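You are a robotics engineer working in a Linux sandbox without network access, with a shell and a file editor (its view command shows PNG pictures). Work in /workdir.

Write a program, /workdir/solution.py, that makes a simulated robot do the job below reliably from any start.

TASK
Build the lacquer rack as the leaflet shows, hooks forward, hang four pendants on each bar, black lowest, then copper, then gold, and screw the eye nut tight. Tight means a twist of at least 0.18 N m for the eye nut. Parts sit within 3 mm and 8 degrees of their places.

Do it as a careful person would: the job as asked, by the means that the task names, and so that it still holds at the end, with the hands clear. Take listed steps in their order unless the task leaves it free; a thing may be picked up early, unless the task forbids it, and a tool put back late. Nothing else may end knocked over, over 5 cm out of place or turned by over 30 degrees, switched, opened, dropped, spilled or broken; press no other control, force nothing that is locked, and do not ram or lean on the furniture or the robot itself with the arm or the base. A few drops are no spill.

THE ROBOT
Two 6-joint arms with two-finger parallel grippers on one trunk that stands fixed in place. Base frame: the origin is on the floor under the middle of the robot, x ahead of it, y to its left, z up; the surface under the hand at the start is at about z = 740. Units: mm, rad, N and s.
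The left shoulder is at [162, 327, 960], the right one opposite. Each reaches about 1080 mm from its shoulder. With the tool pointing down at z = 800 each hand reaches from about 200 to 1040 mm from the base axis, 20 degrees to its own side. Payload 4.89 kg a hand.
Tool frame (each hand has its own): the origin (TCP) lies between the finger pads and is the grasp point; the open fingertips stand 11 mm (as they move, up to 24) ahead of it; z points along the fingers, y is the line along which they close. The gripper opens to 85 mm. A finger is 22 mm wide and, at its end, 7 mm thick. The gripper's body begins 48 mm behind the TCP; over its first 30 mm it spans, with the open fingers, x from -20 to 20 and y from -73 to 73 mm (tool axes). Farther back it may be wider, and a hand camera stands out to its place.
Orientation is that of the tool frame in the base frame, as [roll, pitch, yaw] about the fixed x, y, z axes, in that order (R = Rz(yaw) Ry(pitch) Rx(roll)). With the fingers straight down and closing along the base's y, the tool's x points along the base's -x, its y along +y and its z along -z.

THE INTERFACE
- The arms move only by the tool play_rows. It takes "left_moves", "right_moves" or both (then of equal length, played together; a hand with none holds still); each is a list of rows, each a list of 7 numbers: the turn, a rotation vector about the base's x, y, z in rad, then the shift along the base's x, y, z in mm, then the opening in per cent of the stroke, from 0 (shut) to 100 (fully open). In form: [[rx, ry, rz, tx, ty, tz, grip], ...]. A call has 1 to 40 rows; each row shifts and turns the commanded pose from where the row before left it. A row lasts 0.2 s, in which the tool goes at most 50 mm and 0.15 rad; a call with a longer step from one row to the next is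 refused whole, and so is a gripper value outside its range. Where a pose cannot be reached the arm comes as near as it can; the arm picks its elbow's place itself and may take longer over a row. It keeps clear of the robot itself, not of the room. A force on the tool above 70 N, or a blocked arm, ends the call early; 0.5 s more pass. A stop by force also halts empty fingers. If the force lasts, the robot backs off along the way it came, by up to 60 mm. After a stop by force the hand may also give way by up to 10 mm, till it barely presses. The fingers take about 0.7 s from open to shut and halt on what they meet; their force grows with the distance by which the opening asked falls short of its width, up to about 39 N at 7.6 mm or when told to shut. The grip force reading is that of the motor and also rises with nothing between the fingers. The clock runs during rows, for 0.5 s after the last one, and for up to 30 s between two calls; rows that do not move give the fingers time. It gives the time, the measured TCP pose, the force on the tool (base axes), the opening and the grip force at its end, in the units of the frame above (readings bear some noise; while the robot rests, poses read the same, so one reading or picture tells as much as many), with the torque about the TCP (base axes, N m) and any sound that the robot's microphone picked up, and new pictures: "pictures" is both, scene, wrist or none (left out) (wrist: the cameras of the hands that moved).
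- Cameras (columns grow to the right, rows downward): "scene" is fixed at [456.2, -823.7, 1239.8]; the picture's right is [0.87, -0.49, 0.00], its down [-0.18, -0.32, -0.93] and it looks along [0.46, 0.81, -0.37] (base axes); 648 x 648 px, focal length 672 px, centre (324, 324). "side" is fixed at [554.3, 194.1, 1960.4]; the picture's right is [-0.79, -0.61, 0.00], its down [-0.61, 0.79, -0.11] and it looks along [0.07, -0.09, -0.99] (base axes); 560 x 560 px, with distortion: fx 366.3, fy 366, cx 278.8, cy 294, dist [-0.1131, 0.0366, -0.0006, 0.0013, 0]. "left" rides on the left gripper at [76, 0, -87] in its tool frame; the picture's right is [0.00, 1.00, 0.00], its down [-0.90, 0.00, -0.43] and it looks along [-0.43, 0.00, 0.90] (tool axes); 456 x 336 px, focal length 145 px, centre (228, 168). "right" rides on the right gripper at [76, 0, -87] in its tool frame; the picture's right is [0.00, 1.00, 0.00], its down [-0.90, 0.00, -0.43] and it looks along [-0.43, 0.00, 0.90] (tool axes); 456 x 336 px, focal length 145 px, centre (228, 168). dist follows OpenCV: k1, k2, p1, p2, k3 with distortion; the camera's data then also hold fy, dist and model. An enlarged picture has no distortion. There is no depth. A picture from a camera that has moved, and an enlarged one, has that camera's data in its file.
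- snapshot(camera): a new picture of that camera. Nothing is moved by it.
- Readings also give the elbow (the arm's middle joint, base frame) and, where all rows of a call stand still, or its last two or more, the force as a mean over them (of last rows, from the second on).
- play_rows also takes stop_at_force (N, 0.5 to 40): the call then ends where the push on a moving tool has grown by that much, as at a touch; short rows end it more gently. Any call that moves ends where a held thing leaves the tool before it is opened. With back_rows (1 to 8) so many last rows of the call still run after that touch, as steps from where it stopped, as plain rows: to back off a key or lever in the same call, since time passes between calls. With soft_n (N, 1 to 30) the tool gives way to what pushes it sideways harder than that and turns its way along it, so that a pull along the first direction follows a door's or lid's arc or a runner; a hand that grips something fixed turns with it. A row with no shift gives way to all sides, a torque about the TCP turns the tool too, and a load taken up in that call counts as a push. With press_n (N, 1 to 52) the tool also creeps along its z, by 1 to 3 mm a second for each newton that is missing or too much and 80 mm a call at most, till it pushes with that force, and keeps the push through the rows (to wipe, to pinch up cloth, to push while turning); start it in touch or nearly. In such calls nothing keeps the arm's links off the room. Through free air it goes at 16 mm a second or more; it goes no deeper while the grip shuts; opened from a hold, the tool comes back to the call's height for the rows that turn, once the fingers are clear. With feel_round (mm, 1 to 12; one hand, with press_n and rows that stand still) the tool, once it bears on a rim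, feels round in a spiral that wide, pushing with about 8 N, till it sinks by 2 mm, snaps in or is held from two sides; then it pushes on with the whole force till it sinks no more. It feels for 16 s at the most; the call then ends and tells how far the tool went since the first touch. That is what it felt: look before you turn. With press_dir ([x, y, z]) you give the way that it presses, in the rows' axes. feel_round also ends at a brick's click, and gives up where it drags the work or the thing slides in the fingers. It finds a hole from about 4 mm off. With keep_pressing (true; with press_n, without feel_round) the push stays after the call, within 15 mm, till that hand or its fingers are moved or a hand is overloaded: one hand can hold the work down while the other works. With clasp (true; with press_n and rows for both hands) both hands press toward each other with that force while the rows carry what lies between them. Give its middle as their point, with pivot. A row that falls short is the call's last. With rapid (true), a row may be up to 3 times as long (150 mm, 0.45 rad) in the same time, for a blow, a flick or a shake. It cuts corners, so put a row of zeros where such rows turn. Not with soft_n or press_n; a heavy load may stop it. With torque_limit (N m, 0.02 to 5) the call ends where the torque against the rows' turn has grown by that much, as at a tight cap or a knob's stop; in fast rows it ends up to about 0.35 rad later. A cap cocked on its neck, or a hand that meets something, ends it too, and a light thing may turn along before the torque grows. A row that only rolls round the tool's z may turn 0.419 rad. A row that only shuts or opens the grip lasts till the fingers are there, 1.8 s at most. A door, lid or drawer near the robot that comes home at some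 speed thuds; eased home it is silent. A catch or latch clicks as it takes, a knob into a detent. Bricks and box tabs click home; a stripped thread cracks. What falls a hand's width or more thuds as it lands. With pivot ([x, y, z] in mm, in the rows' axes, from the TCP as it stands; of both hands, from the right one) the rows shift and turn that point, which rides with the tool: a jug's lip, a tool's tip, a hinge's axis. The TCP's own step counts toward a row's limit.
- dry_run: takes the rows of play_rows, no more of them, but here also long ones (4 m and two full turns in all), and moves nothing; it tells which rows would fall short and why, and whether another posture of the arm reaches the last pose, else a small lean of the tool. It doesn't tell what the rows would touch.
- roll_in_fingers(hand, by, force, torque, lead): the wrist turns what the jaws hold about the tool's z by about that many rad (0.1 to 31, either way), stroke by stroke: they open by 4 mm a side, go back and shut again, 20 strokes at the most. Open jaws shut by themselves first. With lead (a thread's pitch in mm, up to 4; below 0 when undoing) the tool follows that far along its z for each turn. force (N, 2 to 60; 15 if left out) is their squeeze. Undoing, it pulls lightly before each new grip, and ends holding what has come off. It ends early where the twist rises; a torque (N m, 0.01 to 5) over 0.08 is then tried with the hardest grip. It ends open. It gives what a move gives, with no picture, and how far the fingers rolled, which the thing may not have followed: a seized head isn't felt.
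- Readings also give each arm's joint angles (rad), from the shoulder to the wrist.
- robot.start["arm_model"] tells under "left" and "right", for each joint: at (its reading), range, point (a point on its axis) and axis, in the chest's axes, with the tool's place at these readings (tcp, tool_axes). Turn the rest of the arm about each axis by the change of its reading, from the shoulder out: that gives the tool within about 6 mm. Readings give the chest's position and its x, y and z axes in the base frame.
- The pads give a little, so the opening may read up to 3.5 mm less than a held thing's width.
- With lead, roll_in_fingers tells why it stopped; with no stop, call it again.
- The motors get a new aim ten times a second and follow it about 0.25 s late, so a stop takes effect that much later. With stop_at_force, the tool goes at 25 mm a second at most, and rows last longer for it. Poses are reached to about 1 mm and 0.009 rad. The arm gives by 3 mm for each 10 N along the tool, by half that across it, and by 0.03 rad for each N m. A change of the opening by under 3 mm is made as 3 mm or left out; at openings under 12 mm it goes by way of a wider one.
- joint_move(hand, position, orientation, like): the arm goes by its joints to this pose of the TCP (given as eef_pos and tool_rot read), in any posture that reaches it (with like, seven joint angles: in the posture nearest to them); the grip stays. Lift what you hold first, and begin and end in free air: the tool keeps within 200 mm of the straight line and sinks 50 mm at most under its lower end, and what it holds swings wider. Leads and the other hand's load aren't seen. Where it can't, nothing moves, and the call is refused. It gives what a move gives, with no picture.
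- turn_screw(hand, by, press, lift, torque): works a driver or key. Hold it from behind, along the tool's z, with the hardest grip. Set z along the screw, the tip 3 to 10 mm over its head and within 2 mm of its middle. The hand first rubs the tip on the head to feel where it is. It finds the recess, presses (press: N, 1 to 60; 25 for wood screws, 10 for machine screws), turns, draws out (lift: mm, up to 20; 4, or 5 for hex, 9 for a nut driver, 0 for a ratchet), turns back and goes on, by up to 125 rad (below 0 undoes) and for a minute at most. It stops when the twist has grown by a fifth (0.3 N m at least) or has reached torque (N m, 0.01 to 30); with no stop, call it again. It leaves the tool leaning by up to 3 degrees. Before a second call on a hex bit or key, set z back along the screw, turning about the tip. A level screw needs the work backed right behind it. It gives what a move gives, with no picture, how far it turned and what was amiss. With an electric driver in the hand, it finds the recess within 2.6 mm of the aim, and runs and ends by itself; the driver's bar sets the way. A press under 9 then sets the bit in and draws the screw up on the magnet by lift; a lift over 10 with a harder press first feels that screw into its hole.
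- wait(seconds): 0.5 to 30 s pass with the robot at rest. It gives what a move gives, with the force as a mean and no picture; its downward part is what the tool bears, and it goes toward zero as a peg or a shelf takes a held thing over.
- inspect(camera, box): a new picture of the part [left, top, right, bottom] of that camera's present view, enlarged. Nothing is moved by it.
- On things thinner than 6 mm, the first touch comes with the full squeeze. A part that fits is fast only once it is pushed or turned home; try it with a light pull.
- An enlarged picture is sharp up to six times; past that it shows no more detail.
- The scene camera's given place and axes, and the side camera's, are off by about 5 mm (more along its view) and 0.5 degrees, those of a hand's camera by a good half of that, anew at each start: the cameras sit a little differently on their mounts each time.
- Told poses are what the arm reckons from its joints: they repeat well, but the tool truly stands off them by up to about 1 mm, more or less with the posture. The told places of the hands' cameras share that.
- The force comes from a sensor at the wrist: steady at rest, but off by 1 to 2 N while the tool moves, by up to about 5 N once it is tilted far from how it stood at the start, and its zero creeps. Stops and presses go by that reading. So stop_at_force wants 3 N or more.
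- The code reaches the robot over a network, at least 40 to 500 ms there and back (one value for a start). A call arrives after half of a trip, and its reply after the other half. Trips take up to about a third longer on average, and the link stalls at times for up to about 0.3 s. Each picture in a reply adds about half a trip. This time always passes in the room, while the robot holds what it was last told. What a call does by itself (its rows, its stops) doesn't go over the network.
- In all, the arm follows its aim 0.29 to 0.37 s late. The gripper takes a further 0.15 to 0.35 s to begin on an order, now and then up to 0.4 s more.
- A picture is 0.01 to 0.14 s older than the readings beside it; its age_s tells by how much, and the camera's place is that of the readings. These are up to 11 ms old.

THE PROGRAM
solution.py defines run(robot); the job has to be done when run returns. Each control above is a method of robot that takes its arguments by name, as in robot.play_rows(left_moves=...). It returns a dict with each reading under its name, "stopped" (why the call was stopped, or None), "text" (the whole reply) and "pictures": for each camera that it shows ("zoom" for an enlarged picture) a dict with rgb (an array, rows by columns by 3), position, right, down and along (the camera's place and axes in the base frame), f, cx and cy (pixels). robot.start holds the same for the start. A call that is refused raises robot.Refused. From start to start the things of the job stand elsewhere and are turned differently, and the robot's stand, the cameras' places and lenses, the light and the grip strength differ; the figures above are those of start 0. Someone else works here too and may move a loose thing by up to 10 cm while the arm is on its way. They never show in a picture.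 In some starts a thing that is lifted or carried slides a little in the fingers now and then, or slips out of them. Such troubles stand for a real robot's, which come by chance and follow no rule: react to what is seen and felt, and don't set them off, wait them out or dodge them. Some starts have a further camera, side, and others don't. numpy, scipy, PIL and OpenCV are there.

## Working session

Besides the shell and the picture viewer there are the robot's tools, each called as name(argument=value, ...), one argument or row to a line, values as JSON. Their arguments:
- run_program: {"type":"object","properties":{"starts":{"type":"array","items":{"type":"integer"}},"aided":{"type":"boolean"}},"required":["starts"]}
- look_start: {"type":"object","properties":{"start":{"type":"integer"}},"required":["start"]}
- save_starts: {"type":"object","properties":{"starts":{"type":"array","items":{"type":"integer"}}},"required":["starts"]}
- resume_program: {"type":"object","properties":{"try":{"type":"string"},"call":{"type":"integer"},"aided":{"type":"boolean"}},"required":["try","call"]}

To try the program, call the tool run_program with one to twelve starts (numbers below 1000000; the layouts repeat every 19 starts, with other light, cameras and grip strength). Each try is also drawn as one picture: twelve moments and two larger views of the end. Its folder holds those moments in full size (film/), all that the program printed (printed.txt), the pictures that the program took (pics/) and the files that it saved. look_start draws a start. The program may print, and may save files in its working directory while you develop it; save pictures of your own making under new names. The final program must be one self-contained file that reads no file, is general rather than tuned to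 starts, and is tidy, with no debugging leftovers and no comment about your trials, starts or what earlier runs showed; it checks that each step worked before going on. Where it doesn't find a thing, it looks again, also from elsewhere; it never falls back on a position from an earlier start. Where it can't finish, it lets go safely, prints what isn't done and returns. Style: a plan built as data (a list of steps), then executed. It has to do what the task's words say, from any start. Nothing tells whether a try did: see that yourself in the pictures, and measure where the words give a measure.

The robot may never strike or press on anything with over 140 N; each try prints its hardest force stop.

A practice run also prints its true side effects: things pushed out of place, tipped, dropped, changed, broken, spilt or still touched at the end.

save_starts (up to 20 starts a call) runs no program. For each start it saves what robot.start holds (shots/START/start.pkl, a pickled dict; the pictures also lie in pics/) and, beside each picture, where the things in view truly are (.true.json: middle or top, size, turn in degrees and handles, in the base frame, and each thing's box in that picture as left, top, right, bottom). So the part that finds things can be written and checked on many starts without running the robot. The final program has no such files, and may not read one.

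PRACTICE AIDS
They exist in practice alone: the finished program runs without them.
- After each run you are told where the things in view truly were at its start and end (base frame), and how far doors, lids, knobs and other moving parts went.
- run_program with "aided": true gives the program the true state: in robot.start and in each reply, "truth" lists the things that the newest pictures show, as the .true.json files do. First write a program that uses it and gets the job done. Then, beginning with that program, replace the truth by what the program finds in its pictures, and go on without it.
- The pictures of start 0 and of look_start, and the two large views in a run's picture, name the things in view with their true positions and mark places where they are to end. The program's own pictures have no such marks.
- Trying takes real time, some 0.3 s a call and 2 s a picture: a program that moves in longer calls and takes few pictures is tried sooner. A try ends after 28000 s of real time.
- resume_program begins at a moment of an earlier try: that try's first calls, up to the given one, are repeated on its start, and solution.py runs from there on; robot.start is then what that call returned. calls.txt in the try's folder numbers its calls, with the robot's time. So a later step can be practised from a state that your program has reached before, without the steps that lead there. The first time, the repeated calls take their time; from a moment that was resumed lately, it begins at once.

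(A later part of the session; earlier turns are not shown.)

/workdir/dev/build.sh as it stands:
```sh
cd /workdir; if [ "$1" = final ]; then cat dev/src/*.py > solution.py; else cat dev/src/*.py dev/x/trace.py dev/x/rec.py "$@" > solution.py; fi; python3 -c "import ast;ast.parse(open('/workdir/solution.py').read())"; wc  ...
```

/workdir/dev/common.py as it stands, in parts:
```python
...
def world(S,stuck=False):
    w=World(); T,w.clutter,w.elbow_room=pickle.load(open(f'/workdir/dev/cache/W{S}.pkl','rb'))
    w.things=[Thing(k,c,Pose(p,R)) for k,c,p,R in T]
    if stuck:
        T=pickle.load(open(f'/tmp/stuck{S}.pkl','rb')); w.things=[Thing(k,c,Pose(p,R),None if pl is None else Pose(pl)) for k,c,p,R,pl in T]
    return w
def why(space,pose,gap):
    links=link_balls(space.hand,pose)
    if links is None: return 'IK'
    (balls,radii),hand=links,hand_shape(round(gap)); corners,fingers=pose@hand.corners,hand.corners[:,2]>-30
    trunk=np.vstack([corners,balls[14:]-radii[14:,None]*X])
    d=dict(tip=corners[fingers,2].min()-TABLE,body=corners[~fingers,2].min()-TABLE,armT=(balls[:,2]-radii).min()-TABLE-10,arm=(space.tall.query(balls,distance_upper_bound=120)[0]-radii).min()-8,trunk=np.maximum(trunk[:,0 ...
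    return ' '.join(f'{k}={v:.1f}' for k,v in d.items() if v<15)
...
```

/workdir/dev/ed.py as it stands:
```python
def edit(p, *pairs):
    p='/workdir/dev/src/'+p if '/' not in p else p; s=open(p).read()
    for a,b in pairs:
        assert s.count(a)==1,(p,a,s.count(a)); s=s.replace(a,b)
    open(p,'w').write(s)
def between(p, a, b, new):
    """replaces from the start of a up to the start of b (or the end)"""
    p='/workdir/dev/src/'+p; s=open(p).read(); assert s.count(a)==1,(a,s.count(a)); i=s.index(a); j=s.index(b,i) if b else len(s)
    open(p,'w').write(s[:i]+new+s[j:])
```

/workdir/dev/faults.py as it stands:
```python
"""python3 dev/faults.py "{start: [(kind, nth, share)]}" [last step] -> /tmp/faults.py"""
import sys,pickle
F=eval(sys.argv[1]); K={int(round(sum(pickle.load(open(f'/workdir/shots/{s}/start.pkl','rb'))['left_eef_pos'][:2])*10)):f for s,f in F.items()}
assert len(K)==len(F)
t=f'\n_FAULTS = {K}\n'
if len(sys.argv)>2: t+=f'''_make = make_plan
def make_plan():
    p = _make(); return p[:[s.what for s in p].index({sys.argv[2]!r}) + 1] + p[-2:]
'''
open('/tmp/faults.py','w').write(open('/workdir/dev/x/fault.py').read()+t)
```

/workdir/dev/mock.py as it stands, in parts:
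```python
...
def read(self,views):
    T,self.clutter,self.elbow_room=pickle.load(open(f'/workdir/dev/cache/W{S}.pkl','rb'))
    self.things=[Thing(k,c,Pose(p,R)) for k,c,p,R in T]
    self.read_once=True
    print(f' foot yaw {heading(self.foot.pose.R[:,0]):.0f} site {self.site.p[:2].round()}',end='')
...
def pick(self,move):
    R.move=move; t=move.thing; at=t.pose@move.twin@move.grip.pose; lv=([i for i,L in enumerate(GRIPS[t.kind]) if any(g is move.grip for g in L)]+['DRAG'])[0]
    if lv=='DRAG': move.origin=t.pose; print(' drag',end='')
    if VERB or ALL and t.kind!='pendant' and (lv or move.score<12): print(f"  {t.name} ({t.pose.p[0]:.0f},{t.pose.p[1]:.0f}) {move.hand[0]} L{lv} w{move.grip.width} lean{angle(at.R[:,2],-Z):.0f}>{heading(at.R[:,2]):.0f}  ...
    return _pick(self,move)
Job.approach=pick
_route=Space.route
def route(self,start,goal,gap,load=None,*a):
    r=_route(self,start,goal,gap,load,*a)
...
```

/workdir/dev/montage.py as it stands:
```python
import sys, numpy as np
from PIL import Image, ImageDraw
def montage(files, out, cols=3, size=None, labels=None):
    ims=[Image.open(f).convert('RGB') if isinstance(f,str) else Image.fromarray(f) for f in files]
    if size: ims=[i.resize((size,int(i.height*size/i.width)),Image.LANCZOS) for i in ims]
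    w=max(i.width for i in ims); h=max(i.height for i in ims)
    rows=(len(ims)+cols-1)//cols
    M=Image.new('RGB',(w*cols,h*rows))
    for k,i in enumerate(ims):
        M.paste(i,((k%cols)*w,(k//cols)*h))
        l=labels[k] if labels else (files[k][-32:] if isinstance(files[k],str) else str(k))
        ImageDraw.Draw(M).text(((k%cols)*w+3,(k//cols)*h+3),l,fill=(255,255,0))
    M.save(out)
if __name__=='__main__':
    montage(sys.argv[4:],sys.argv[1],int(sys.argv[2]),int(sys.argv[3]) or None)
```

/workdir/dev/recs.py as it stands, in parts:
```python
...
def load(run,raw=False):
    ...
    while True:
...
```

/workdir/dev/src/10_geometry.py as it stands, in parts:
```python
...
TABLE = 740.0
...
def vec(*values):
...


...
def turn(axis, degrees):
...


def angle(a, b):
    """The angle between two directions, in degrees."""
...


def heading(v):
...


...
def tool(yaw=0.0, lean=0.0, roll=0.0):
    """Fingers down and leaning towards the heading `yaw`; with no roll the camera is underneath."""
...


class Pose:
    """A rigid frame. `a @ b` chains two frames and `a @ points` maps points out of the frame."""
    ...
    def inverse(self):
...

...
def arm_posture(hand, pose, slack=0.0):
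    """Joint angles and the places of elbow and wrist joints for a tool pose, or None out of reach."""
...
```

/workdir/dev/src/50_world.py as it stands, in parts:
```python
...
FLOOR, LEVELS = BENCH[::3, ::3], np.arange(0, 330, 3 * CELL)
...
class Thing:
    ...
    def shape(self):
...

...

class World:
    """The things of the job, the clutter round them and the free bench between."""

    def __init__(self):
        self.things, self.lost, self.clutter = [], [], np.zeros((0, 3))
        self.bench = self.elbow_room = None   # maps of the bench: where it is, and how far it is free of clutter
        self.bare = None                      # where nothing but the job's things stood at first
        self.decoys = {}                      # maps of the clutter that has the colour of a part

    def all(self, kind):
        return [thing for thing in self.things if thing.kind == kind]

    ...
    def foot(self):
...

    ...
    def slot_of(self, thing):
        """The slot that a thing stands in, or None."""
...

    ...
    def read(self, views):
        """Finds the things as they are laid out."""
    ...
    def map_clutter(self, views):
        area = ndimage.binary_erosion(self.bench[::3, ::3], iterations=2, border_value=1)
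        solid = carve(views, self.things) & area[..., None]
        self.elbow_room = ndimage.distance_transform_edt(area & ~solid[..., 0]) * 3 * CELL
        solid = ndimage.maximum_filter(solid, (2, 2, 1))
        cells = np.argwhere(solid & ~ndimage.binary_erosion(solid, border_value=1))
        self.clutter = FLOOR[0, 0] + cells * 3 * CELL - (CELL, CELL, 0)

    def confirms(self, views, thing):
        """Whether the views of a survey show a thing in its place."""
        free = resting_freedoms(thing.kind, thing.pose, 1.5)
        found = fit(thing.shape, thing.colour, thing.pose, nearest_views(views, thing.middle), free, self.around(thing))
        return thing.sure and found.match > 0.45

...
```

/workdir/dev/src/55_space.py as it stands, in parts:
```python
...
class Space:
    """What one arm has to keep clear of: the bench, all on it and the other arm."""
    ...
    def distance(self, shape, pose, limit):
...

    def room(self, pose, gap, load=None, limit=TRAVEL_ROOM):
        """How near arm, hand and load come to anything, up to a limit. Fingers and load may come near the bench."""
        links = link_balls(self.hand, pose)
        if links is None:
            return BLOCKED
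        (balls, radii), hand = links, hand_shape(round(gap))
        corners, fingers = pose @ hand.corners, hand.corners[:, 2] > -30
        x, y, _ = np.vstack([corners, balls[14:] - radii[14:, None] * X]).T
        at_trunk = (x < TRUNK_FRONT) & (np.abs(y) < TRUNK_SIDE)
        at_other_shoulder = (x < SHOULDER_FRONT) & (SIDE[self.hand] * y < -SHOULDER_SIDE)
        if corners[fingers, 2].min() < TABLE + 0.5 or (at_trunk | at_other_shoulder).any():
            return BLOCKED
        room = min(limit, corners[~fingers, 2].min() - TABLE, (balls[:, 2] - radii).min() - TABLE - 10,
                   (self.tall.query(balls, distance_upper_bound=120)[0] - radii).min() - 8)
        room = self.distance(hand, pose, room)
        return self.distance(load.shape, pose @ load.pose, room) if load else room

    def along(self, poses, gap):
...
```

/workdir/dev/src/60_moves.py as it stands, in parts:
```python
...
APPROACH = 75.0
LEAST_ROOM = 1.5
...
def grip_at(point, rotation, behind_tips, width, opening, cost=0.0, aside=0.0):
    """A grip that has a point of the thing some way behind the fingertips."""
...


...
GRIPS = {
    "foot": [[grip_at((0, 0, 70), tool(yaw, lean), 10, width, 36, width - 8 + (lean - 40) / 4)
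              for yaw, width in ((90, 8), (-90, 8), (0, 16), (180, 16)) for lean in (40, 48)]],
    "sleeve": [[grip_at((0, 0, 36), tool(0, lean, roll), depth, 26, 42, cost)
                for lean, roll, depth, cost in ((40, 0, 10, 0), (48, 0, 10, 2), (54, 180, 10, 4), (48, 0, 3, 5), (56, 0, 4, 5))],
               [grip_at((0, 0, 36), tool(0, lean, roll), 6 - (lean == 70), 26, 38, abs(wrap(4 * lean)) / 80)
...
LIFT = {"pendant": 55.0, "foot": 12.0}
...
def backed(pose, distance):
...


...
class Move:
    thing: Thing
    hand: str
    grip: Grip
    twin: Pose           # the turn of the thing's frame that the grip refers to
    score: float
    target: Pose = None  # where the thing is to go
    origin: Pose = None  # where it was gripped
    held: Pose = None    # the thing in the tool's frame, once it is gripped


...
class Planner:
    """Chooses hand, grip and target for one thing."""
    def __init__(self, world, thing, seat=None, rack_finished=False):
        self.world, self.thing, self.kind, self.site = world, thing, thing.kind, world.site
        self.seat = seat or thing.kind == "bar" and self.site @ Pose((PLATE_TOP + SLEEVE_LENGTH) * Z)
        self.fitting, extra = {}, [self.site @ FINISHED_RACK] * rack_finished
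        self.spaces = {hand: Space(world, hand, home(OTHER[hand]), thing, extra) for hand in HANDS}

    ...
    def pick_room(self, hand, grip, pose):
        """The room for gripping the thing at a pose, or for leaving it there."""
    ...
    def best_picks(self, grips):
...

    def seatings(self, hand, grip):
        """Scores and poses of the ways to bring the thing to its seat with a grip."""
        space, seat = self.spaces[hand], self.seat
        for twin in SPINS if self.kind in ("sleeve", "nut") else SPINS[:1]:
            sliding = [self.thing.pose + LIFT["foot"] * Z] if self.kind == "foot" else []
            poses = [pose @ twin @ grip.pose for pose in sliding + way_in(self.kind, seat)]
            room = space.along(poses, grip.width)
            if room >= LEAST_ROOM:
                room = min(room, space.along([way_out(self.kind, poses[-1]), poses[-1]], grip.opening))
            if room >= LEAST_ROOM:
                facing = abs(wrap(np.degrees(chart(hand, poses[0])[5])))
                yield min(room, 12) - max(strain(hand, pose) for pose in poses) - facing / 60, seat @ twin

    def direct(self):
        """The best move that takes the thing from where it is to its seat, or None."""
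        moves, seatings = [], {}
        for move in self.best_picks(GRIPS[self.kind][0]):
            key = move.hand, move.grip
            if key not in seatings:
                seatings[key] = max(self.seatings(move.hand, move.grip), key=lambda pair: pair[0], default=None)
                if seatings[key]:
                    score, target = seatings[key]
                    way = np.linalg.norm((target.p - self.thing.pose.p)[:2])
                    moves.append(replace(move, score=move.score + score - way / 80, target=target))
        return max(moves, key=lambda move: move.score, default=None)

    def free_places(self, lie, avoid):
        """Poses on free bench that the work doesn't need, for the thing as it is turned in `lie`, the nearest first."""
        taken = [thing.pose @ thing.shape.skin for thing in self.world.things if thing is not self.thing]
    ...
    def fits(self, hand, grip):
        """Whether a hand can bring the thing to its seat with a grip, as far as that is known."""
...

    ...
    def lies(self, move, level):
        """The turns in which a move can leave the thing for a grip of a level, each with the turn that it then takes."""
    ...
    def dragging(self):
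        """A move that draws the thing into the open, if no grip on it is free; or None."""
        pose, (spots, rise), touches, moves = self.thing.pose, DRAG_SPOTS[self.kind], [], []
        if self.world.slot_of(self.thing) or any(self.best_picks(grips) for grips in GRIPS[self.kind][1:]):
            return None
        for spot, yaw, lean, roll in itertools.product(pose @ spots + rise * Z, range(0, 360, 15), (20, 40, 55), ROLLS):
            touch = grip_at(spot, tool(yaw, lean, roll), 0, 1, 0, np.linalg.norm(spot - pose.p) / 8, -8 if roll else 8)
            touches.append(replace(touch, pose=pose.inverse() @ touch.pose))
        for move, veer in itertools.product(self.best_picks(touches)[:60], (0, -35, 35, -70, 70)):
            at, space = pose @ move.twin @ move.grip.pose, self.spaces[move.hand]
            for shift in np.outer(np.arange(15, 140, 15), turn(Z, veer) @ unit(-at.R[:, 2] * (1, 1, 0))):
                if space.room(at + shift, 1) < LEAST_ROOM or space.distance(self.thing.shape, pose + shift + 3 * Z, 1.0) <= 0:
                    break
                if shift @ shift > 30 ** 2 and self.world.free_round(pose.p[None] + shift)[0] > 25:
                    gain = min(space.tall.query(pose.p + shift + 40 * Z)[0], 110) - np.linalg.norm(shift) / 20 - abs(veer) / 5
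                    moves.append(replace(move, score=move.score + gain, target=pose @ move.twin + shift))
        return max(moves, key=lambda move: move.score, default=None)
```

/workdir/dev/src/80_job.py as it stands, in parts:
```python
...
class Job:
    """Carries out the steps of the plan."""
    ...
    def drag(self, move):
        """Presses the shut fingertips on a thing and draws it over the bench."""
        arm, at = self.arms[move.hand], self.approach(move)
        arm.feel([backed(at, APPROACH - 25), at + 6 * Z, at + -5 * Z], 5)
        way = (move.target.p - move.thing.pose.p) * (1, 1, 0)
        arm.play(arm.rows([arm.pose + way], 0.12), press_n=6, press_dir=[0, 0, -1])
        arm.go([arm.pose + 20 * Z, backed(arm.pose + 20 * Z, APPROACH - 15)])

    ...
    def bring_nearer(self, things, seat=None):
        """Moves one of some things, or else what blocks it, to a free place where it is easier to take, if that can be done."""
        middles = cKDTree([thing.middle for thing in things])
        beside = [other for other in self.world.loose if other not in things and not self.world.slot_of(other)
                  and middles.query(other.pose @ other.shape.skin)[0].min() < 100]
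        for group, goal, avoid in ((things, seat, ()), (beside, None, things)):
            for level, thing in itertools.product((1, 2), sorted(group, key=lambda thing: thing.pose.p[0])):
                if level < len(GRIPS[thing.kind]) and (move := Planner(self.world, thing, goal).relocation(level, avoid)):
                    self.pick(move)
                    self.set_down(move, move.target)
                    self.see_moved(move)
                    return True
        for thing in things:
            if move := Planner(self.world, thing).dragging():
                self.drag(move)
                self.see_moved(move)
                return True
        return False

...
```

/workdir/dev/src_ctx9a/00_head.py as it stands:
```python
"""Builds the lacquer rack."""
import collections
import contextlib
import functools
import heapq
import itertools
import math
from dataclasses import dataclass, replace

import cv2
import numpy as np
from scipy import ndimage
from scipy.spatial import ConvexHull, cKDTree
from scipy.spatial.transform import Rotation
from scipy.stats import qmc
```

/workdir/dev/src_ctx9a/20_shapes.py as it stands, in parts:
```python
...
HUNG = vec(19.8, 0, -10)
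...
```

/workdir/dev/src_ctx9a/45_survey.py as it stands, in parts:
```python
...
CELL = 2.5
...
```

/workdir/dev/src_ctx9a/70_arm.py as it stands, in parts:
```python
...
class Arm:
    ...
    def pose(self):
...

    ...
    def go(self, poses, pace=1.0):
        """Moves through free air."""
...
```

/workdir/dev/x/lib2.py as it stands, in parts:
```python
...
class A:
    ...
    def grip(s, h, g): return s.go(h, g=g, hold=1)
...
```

```bash
cd /workdir; export OMP_NUM_THREADS=1 OPENBLAS_NUM_THREADS=1; cat dev/mkworld.py; python3 - <<'E'
exec(open('/workdir/dev/ed.py').read())
edit('00_head.py',('import dataclass, replace','import dataclass, field, replace'))
between('50_world.py','class World:','    def all(self, kind):','''def shell(solid, grow):
    """Points on the outside of the cells that the clutter fills, after it has been grown or shrunk by half a cell."""
    solid = (ndimage.maximum_filter if grow else ndimage.minimum_filter)(solid, (2, 2, 1))
    cells = np.argwhere(solid & ~ndimage.binary_erosion(solid, border_value=1))
    return FLOOR[0, 0] + cells * 3 * CELL - (CELL, CELL, 0)


@dataclass(eq=False)
class World:
    """The things of the job, the clutter round them and the free bench between."""
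    things: list = field(default_factory=list)
    lost: list = field(default_factory=list)
    clutter: np.ndarray = None      # points on the clutter, taken generously
    core: np.ndarray = None         # the same, taken sparingly
    bench: np.ndarray = None        # a map of where the bench is
    elbow_room: np.ndarray = None   # a map of how far it is free of clutter
    bare: np.ndarray = None         # a map of where nothing but the job's things stood at first
    decoys: dict = None             # for each colour of a part, a map of the clutter that has it too

''')
between('50_world.py','        solid = ndimage.maximum_filter(solid, (2, 2, 1))','    def confirms','''        self.clutter, self.core = shell(solid, grow=True), shell(solid, grow=False)

''')
edit('60_moves.py',('''        """A move that draws the thing into the open, if no grip on it is free; or None."""''','''        """A move that draws the thing over the bench into the open, or None."""'''),
('''        if self.world.slot_of(self.thing) or any(self.best_picks(grips) for grips in GRIPS[self.kind][1:]):
            return None
''',''),
('''    def seatings(self''','''    def is_boxed_in(self):
        return not any(self.best_picks(grips) for grips in GRIPS[self.kind])

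    def seatings(self'''))
edit('80_job.py',('''            if move := Planner(self.world, thing).dragging():
''','''            stuck = not self.world.slot_of(thing) and Planner(self.world, thing).is_boxed_in()
            if move := stuck and Planner(replace(self.world, clutter=self.world.core), thing).dragging():
'''))
E
```

```text
exec(open('/workdir/dev/common.py').read())
for s in map(int,sys.argv[1:]):
    t=time.time(); V=cached(s); W=World(); W.read(V)
    print(s,W.lacking(),len(W.clutter),f'{time.time()-t:.0f}s',end='; ')
    pickle.dump(([(t.kind,t.colour,t.pose.p,t.pose.R) for t in W.things],W.clutter,W.elbow_room),open(f'/workdir/dev/cache/W{s}.pkl','wb'))
```

```bash
cd /workdir; export OMP_NUM_THREADS=1 OPENBLAS_NUM_THREADS=1; sed -i 's/W.clutter,W.elbow_room),open/W.clutter,W.elbow_room,W.core),open/' dev/mkworld.py; sed -i 's/T,self.clutter,self.elbow_room=pickle/T,self.clutter,self.elbow_room,self.core=pickle/' dev/mock.py; sed -i 's/T,w.clutter,w.elbow_room=pickle/T,w.clutter,w.elbow_room,w.core=pickle/' dev/common.py; (python3 dev/mkworld.py 0 1 2 3 4 5 6 7 8 > /tmp/a.txt 2>&1 & python3 dev/mkworld.py 9 10 11 12 13 14 15 16 17 18 > /tmp/b.txt 2>&1; wait); cat /tmp/a.txt /tmp/b.txt; echo; python3 dev/mock.py 1 -a | cut -c1-1500
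```

```text
0 [] 13141 21s; 1 [] 16597 20s; 2 [] 19047 18s; 3 [] 18246 19s; 4 [] 14530 21s; 5 [] 17276 20s; 6 [] 15081 21s; 7 [] 17112 21s; 8 [] 18018 20s; 9 [] 19518 19s; 10 [] 18172 19s; 11 [] 15415 20s; 12 [] 17147 20s; 13 [] 18532 21s; 14 [] 13387 19s; 15 [] 19340 18s; 16 [] 18538 21s; 17 [] 14851 21s; 18 [] 17092 20s; 
1: foot yaw -176 site [ 570. -120.]  bar (645,-157) r L1 w22 lean0>0 s12 -> (590,-450);  bar (986,-119) r L1 w5 lean35>-0 s7 -> (860,210);  sleeve (1002,-386) r L1 w26 lean20>0 s10 -> (830,-210); drag  nut (1110,-382) r LDRAG w1 lean40>0 s81 -> (990,-382);  nut (990,-382) r L2 wNone lean25>-2 s9 -> (770,-180);  nut (770,-180) r L1 w26 lean43>-77 s12 -> (740,-180);  bar (590,-450) r L0 w22 lean40>-99 s11;  bar (915,-149) r L0 w22 lean40>90 s10;  bar (860,210) l L0 w22 lean40>-0 s9;The rack is built.
   [215 calls, sim 918 s, cpu 42 s]
```

```bash
cd /workdir; export OMP_NUM_THREADS=1 OPENBLAS_NUM_THREADS=1; (SEED=1 timeout 570 python3 dev/mock.py 0 3 5 9 -d > /tmp/a.txt 2>&1 & SEED=2 timeout 570 python3 dev/mock.py 2 6 12 16 -d > /tmp/b.txt 2>&1; wait); cat /tmp/a.txt /tmp/b.txt | cut -c1-330
```

```text
0: foot yaw 174 site [619. -20.] F0/0s U2/3s F0/1s F0/1s F0/1s F1/2s F1/2s F1/3s F0/1s F0/1s U1/2s F1/2sThe rack is built.
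   [283 calls, sim 1147 s, cpu 41 s]
3: foot yaw -16 site [ 511. -120.] U0/1s F0/2s F1/2s U3/3s F0/1s F1/2s
  FAIL copper y-112 U6 from [ 481. -401.] rel [  64. -263.   14.] now [ 500. -390.  754.] up[ 0.87 -0.43 -0.25] 5s: LOOP
 drag   NO IK right [ 723. -106.  830.] [-0.79  0.21 -0.57]
   NO IK right [ 723. -106.  830.] [-0.79  0.21 -0.57]
 (tight route)
  NOROUTE right 60 [(array([ 723., -106.,  830.]), array([ 14.,  53., -15.]), -100.0, 'IK'), (array([649., -37., 839.]), array([-39.,  -9., 102.]), np.float64(3.7), 'hand=3.7')]

  FAIL copper y112 F1 from [559. -62.] rel [135.  70.  18.] now [660. -90. 758.] up[1. 0. 0.] 7s: there is no free way for the right hand
 U1/2s F1/3s U1/3s U5/5sThe rack is built.
   [362 calls, sim 1401 s, cpu 61 s]
5: foot yaw 180 site [520.  30.] F2/4s F1/2s F1/2s F2/4s F1/3s F2/4s F1/2s F2/4s F1/2s F2/3s U0/1s U3/4sThe rack is built.
   [346 calls, sim 1384 s, cpu 63 s]
9: foot yaw 71 site [480. -70.] F0/1s F0/1s U2/3s F0/1s F1/2s F1/2s U0/1s F0/1s U0/1s (tight route) F1/3s F0/1s F0/1sThe rack is built.
   [242 calls, sim 1055 s, cpu 39 s]
2: foot yaw -150 site [ 496. -120.] F1/3s F1/3s F2/5s F0/1s F1/2s U2/3s F1/2s F0/2s (tight route) F1/2s (tight route) U1/2s F1/2s F1/1sThe rack is built.
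   [310 calls, sim 1261 s, cpu 55 s]
6: foot yaw -24 site [533.  80.] U1/3s F0/1s F0/1s F0/1s U2/3s F0/1s U1/2s F0/1s F1/3s U2/3s F0/0s F2/3sThe rack is built.
   [291 calls, sim 1262 s, cpu 44 s]
12: foot yaw -15 site [481.  31.] F1/3s U1/3s U0/1s U2/3s F0/1s U0/2s F1/2s U0/1s F1/2s
  FAIL gold y38 F0 from [517. 136.] rel [  6. 111.   1.] now [517. 136. 742.] up[1. 0. 0.] 3s: no grip on the gold pendant is free
 F1/2s F0/2sThe rack is built.
   [257 calls, sim 1124 s, cpu 44 s]
16: foot yaw 175 site [500. -20.] U4/5s F2/4s U4/4s F1/3s U1/2s F1/3s F2/4s F1/2s U0/1s F1/2s F2/3s F1/2sThe rack is built.
   [369 calls, sim 1430 s, cpu 63 s]
```

```bash
cd /workdir; export OMP_NUM_THREADS=1 OPENBLAS_NUM_THREADS=1; cat > /tmp/t2.py <<'E'
exec(open('/workdir/dev/common.py').read())
w=world(12,True); t=[t for t in w.loose if abs(t.pose.p[0]-517)<2 and t.kind=='pendant'][0]
seat=w.foot.pose@Pose(HUNG+(0,37.5,210))
P=Planner(w,t,seat)
for lv,G in enumerate(GRIPS['pendant']):
    for m in P.best_picks(G)[:4]:
        at=t.pose@m.twin@m.grip.pose; print(lv,m.hand,round(m.score,1),f"lean{angle(at.R[:,2],-Z):.0f}>{heading(at.R[:,2]):.0f}",[len(list(P.lies(m,lv-1))) if lv else P.fits(m.hand,m.grip)])
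m=Planner(replace(w,clutter=w.core),t).dragging(); print(m and (m.hand,m.score,m.target.p))
E
python3 /tmp/t2.py; SEED=1 python3 dev/mock.py 0 3 -d -v | grep -B1 "FAIL copper y-112" | tr ';' '\n' | tail -9 | cut -c1-200
```

```text
None
  copper pendant (590,-360) r L0 w50 lean30>30 s6
 F1/2s  copper pendant (481,-401) r L2 w50 lean21>-131 s11 -> (500,-390)
  copper pendant (500,-390) r L2 w50 lean47>97 s11 -> (500,-390)
  copper pendant (500,-390) r L2 w50 lean45>90 s11 -> (500,-390)
  copper pendant (500,-390) r L2 w50 lean45>90 s11 -> (500,-390)
  copper pendant (500,-390) r L2 w50 lean45>90 s11 -> (500,-390)
  copper pendant (500,-390) r L2 w50 lean45>90 s11 -> (500,-390)

  FAIL copper y-112 U6 from [ 481. -401.] rel [  64. -263.   14.] now [ 500. -390.  754.] up[ 0.87 -0.43 -0.25] 5s: LOOP
```

```bash
cd /workdir; export OMP_NUM_THREADS=1 OPENBLAS_NUM_THREADS=1; cat > /tmp/t2.py <<'E'
exec(open('/workdir/dev/common.py').read())
w=world(12,True); t=[t for t in w.loose if abs(t.pose.p[0]-517)<2 and t.kind=='pendant'][0]
P=Planner(replace(w,clutter=w.core),t); sp=P.spaces['left']
spot=t.pose.p+(-10,10,2)
for yaw in (-90,-60,-30,0,30):
  for lean in (20,40,55):
    for roll in (0,180):
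        at=grip_at(spot, tool(yaw, lean, roll), 0, 1, 0, 0, -8 if roll else 8).pose
        if arm_posture('left',at): print(yaw,lean,roll,why(sp,at,1),'|',why(sp,backed(at,75),1),'| lift',why(sp,at+55*Z,20))
E
python3 /tmp/t2.py | sed 's/np.float64//g' | head -60
```

```text
-90 20 0 tip=3.5 arm=7.5 hand=-5.9 | hand=4.6 | lift arm=10.0 hand=-2.9
-90 20 180 tip=3.5 arm=7.5 hand=-5.9 | hand=-13.2 | lift arm=10.0 hand=-2.9
-90 40 0 tip=3.5 hand=1.1 |  | lift hand=-0.6
-90 40 180 tip=3.5 hand=-7.9 |  | lift hand=-0.6
-90 55 0 tip=2.8 body=-1.8 hand=9.3 |  | lift hand=-0.6
-90 55 180 tip=2.8 hand=9.3 |  | lift hand=-0.6
-60 20 0 tip=3.5 arm=9.8 hand=-0.1 | hand=7.1 | lift arm=12.2 hand=-0.2
-60 20 180 tip=3.5 arm=9.8 hand=-0.1 | hand=-13.2 | lift arm=12.2 hand=-0.2
-60 40 0 tip=3.5 hand=11.0 |  | lift hand=0.4
-60 40 180 tip=3.5 hand=-5.4 |  | lift hand=-3.8
-60 55 0 tip=2.8 body=-1.8 |  | lift hand=0.4
-60 55 180 tip=2.8 |  | lift hand=0.4
-30 20 0 tip=3.5 arm=12.1 hand=-1.4 | hand=9.1 | lift arm=14.4 hand=-3.3
-30 20 180 tip=3.5 arm=12.1 hand=-1.4 | hand=-12.6 | lift arm=14.4 hand=-3.3
-30 40 0 tip=3.5 |  | lift hand=-1.8
-30 40 180 tip=3.5 hand=-4.0 |  | lift hand=-1.8
-30 55 0 tip=2.8 body=-1.8 armT=13.4 | IK | lift hand=-1.8
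-30 55 180 tip=2.8 armT=13.4 | IK | lift hand=-1.8
0 20 0 tip=3.5 arm=10.1 hand=-4.5 | hand=5.4 | lift arm=13.2 hand=-3.2
0 20 180 tip=3.5 arm=10.1 hand=-4.5 | hand=-8.3 | lift arm=13.2 hand=-3.2
0 40 0 tip=3.5 hand=12.6 |  | lift hand=-3.2
0 40 180 tip=3.5 hand=-4.6 |  | lift hand=-3.2
0 55 0 tip=2.8 body=-1.8 armT=14.6 hand=9.6 | trunk=-24.5 | lift hand=-3.2
0 55 180 tip=2.8 armT=14.6 hand=9.6 | trunk=-24.5 | lift hand=-3.2
30 20 0 tip=3.5 arm=-4.9 hand=-0.6 | hand=-9.3 | lift arm=-1.2 hand=-3.4
30 20 180 tip=3.5 arm=-4.9 hand=-0.6 | hand=-9.3 | lift arm=-1.2 hand=-3.4
30 40 0 tip=3.5 hand=-8.6 | hand=7.4 | lift hand=-3.3
30 40 180 tip=3.5 hand=-8.6 | hand=7.4 | lift hand=-3.3
30 55 0 tip=2.8 body=-1.8 hand=1.6 | trunk=-0.4 | lift hand=-3.2
30 55 180 tip=2.8 hand=1.6 | trunk=-0.4 | lift hand=-3.2
```

```bash
cd /workdir; export OMP_NUM_THREADS=1 OPENBLAS_NUM_THREADS=1; grep -n "LIFT" dev/src/*.py | cut -c1-190; grep -n "Move(" dev/src/*.py dev/*.py | cut -c1-160
```

```text
dev/src/60_moves.py:80:LIFT = {"pendant": 55.0, "foot": 12.0}
dev/src/60_moves.py:105:    return [seat + (LIFT["foot"] if kind == "foot" else TABLE + STUD_TOP + 4 - seat.p[2]) * Z, seat]
dev/src/60_moves.py:155:            room = space.room(at + LIFT.get(self.kind, 20) * Z, grip.width or 20, limit=room)
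dev/src/60_moves.py:175:            sliding = [self.thing.pose + LIFT["foot"] * Z] if self.kind == "foot" else []
dev/src/80_job.py:231:        lift = max(0.0, move.origin.p[2] + LIFT.get(move.thing.kind, 20) - (arm.pose @ move.held).p[2])
dev/src/80_job.py:243:        self.carry(move, pose + LIFT.get(move.thing.kind, 20) * Z)
dev/src/80_job.py:423:        arm, lift = self.arms[move.hand], LIFT["foot"] * Z
dev/src/60_moves.py:163:                yield Move(self.thing, hand, grip, twin, score - (SIDE[hand] * pose.p[1] < 0))
```

```bash
cd /workdir; export OMP_NUM_THREADS=1 OPENBLAS_NUM_THREADS=1; python3 - <<'E'
exec(open('/workdir/dev/ed.py').read())
edit('60_moves.py',
('''LIFT = {"pendant": 55.0, "foot": 12.0}
''','''LIFT, SLOT_LIFT, FOOT_LIFT = 20.0, 55.0, 12.0
'''),
('(LIFT["foot"] if kind','(FOOT_LIFT if kind'),
('at + LIFT.get(self.kind, 20) * Z','at + self.lift * Z'),
('self.thing.pose + LIFT["foot"] * Z','self.thing.pose + FOOT_LIFT * Z'),
('yield Move(self.thing, hand, grip, twin, score','yield Move(self.thing, hand, grip, twin, self.lift, score'),
('''    score: float
    target''','''    lift: float          # how far it goes straight up at first
    score: float
    target'''),
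('''        self.fitting, extra = {}''','''        self.lift = SLOT_LIFT if world.slot_of(thing) else FOOT_LIFT if thing.kind == "foot" else LIFT
        self.fitting, extra = {}'''),
('''        return max(moves, key=lambda move: move.score, default=None)


# ''' if 0 else '''                    moves.append(replace(move, score=move.score + gain, target=pose @ move.twin + shift))
        return max(moves, key=lambda move: move.score, default=None)
''','''                    moves.append(replace(move, score=move.score + gain, target=pose @ move.twin + shift))
        moves.sort(key=lambda move: -move.score)
        return next((move for move in moves if self.pick_room(move.hand, move.grip, move.target) >= LEAST_ROOM), None)
'''))
edit('80_job.py',
('move.origin.p[2] + LIFT.get(move.thing.kind, 20)','move.origin.p[2] + move.lift'),
('pose + LIFT.get(move.thing.kind, 20) * Z','pose + move.lift * Z'),
('LIFT["foot"] * Z','move.lift * Z'),
('arm.go([arm.pose + 20 * Z, backed(arm.pose + 20 * Z, APPROACH - 15)])','arm.go([arm.pose + 8 * Z, backed(arm.pose, APPROACH)])'))
edit('55_space.py',
('''        room = self.distance(hand, pose, room)
        return self.distance(load.shape, pose @ load.pose, room) if load else room
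''','''        if load:
            room = min(room, (pose @ load.pose @ load.shape.corners)[:, 2].min() - TABLE)
            room = self.distance(load.shape, pose @ load.pose, room)
        return self.distance(hand, pose, room)
'''),
('Fingers and load may come near the bench.','The fingers may come near the bench.'))
edit('/workdir/dev/mock.py',("_route=Space.route\n","""_moved=Job.see_moved
def moved(self,move):
    t=move.target
    if move.thing.kind=='pendant' and any(g is move.grip for g in GRIPS['pendant'][2]):
        n=t.R[:,0]*np.sign(t.R[2,0]); move.target=Pose((*t.p[:2],TABLE+1.5),turn(np.cross(n,Z)+1e-9,angle(n,Z))@t.R)
    if move.grip.width==1 and move.thing.kind=='pendant' and t.p[2]>TABLE+12 and self.world.foot.shape.coloured[0].distance(self.world.foot.pose.inverse()@vec(*t.p[:2],748))>0: move.target=t+-16*Z
    return _moved(self,move)
Job.see_moved=moved
_route=Space.route
"""))
E
(SEED=1 timeout 570 python3 dev/mock.py 0 3 7 8 10 -d > /tmp/a.txt 2>&1 & SEED=2 timeout 570 python3 dev/mock.py 2 6 12 16 14 -d > /tmp/b.txt 2>&1; wait); cat /tmp/a.txt /tmp/b.txt | grep -v "calls, sim" | cut -c1-330
```

```text
0: foot yaw 174 site [619. -20.] F0/0s U1/2s F0/1s F0/1s F0/1s F1/1s F1/2s F1/2s F0/1s F0/1s U1/2s F1/1sThe rack is built.
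3: foot yaw -16 site [ 511. -120.] U0/1s F0/1s F1/2s U1/2s F0/1s F1/2s U1/2s drag F1/7s U1/2s F1/3s U1/2s U1/1sThe rack is built.
7: foot yaw -179 site [500. -66.] F1/2s F1/2s F2/3s F1/2s F2/3s F1/3s F2/3s F2/2s F1/3s F2/4s F1/2s F2/4sThe rack is built.
8: foot yaw -163 site [499. -19.] U0/1s U2/3s F2/3s F2/3s U2/3s F2/3s U0/0s F2/3s U2/3s F2/4s U0/1s drag F3/7sThe rack is built.
10: foot yaw -180 site [ 568. -120.] drag F1/5s F0/0s F0/0s F0/1s U1/2s F0/1s U0/0s U0/1s U1/2s F0/1s U1/2s F1/2sThe rack is built.
2: foot yaw -150 site [ 496. -120.] F1/2s F1/2s F2/4s F0/1s F1/2s U2/2s F1/1s F0/1s (tight route) F1/2s U2/3s F1/2s F1/1sThe rack is built.
6: foot yaw -24 site [533.  80.] drag U2/12s F0/1s F0/1s F0/1s U1/2s F0/1s U1/2s F0/1s F1/2s U2/3s F0/0s F2/3sThe rack is built.
12: foot yaw -15 site [481.  31.] F1/2s U1/3s (tight route) U0/1s U1/2s F0/1s U0/1s F1/2s U0/1s F1/2s drag F1/4s F1/2s F0/1sThe rack is built.
16: foot yaw 175 site [500. -20.] U2/3s F1/2s U2/3s F1/2s U2/3s F1/2s F1/2s F1/2s U0/1s F1/2s F2/3s F1/2sThe rack is built.
14: foot yaw -164 site [619. -21.] F0/0s F0/1s F0/1s F1/1s U0/1s U1/2s F1/1s U1/2s F0/1s F0/1s F1/2s F0/1sThe rack is built.
```

```bash
cd /workdir; export OMP_NUM_THREADS=1 OPENBLAS_NUM_THREADS=1; python3 dev/faults.py "{1:[('pendant',3,.9)],5:[('pendant',1,.7),('pendant',6,.95)],7:[('pendant',1,.5),('pendant',6,.85)],8:[('pendant',2,.95),('pendant',6,.4)],16:[('pendant',1,.3),('pendant',6,.95)],13:[('pendant',3,.97),('pendant',7,.6)],17:[('pendant',2,.97),('pendant',6,.15)],18:[('pendant',1,.8),('pendant',6,.9)]}" "black pendant 4" && bash dev/build.sh /tmp/faults.py
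```

```text
2238 solution.py
```

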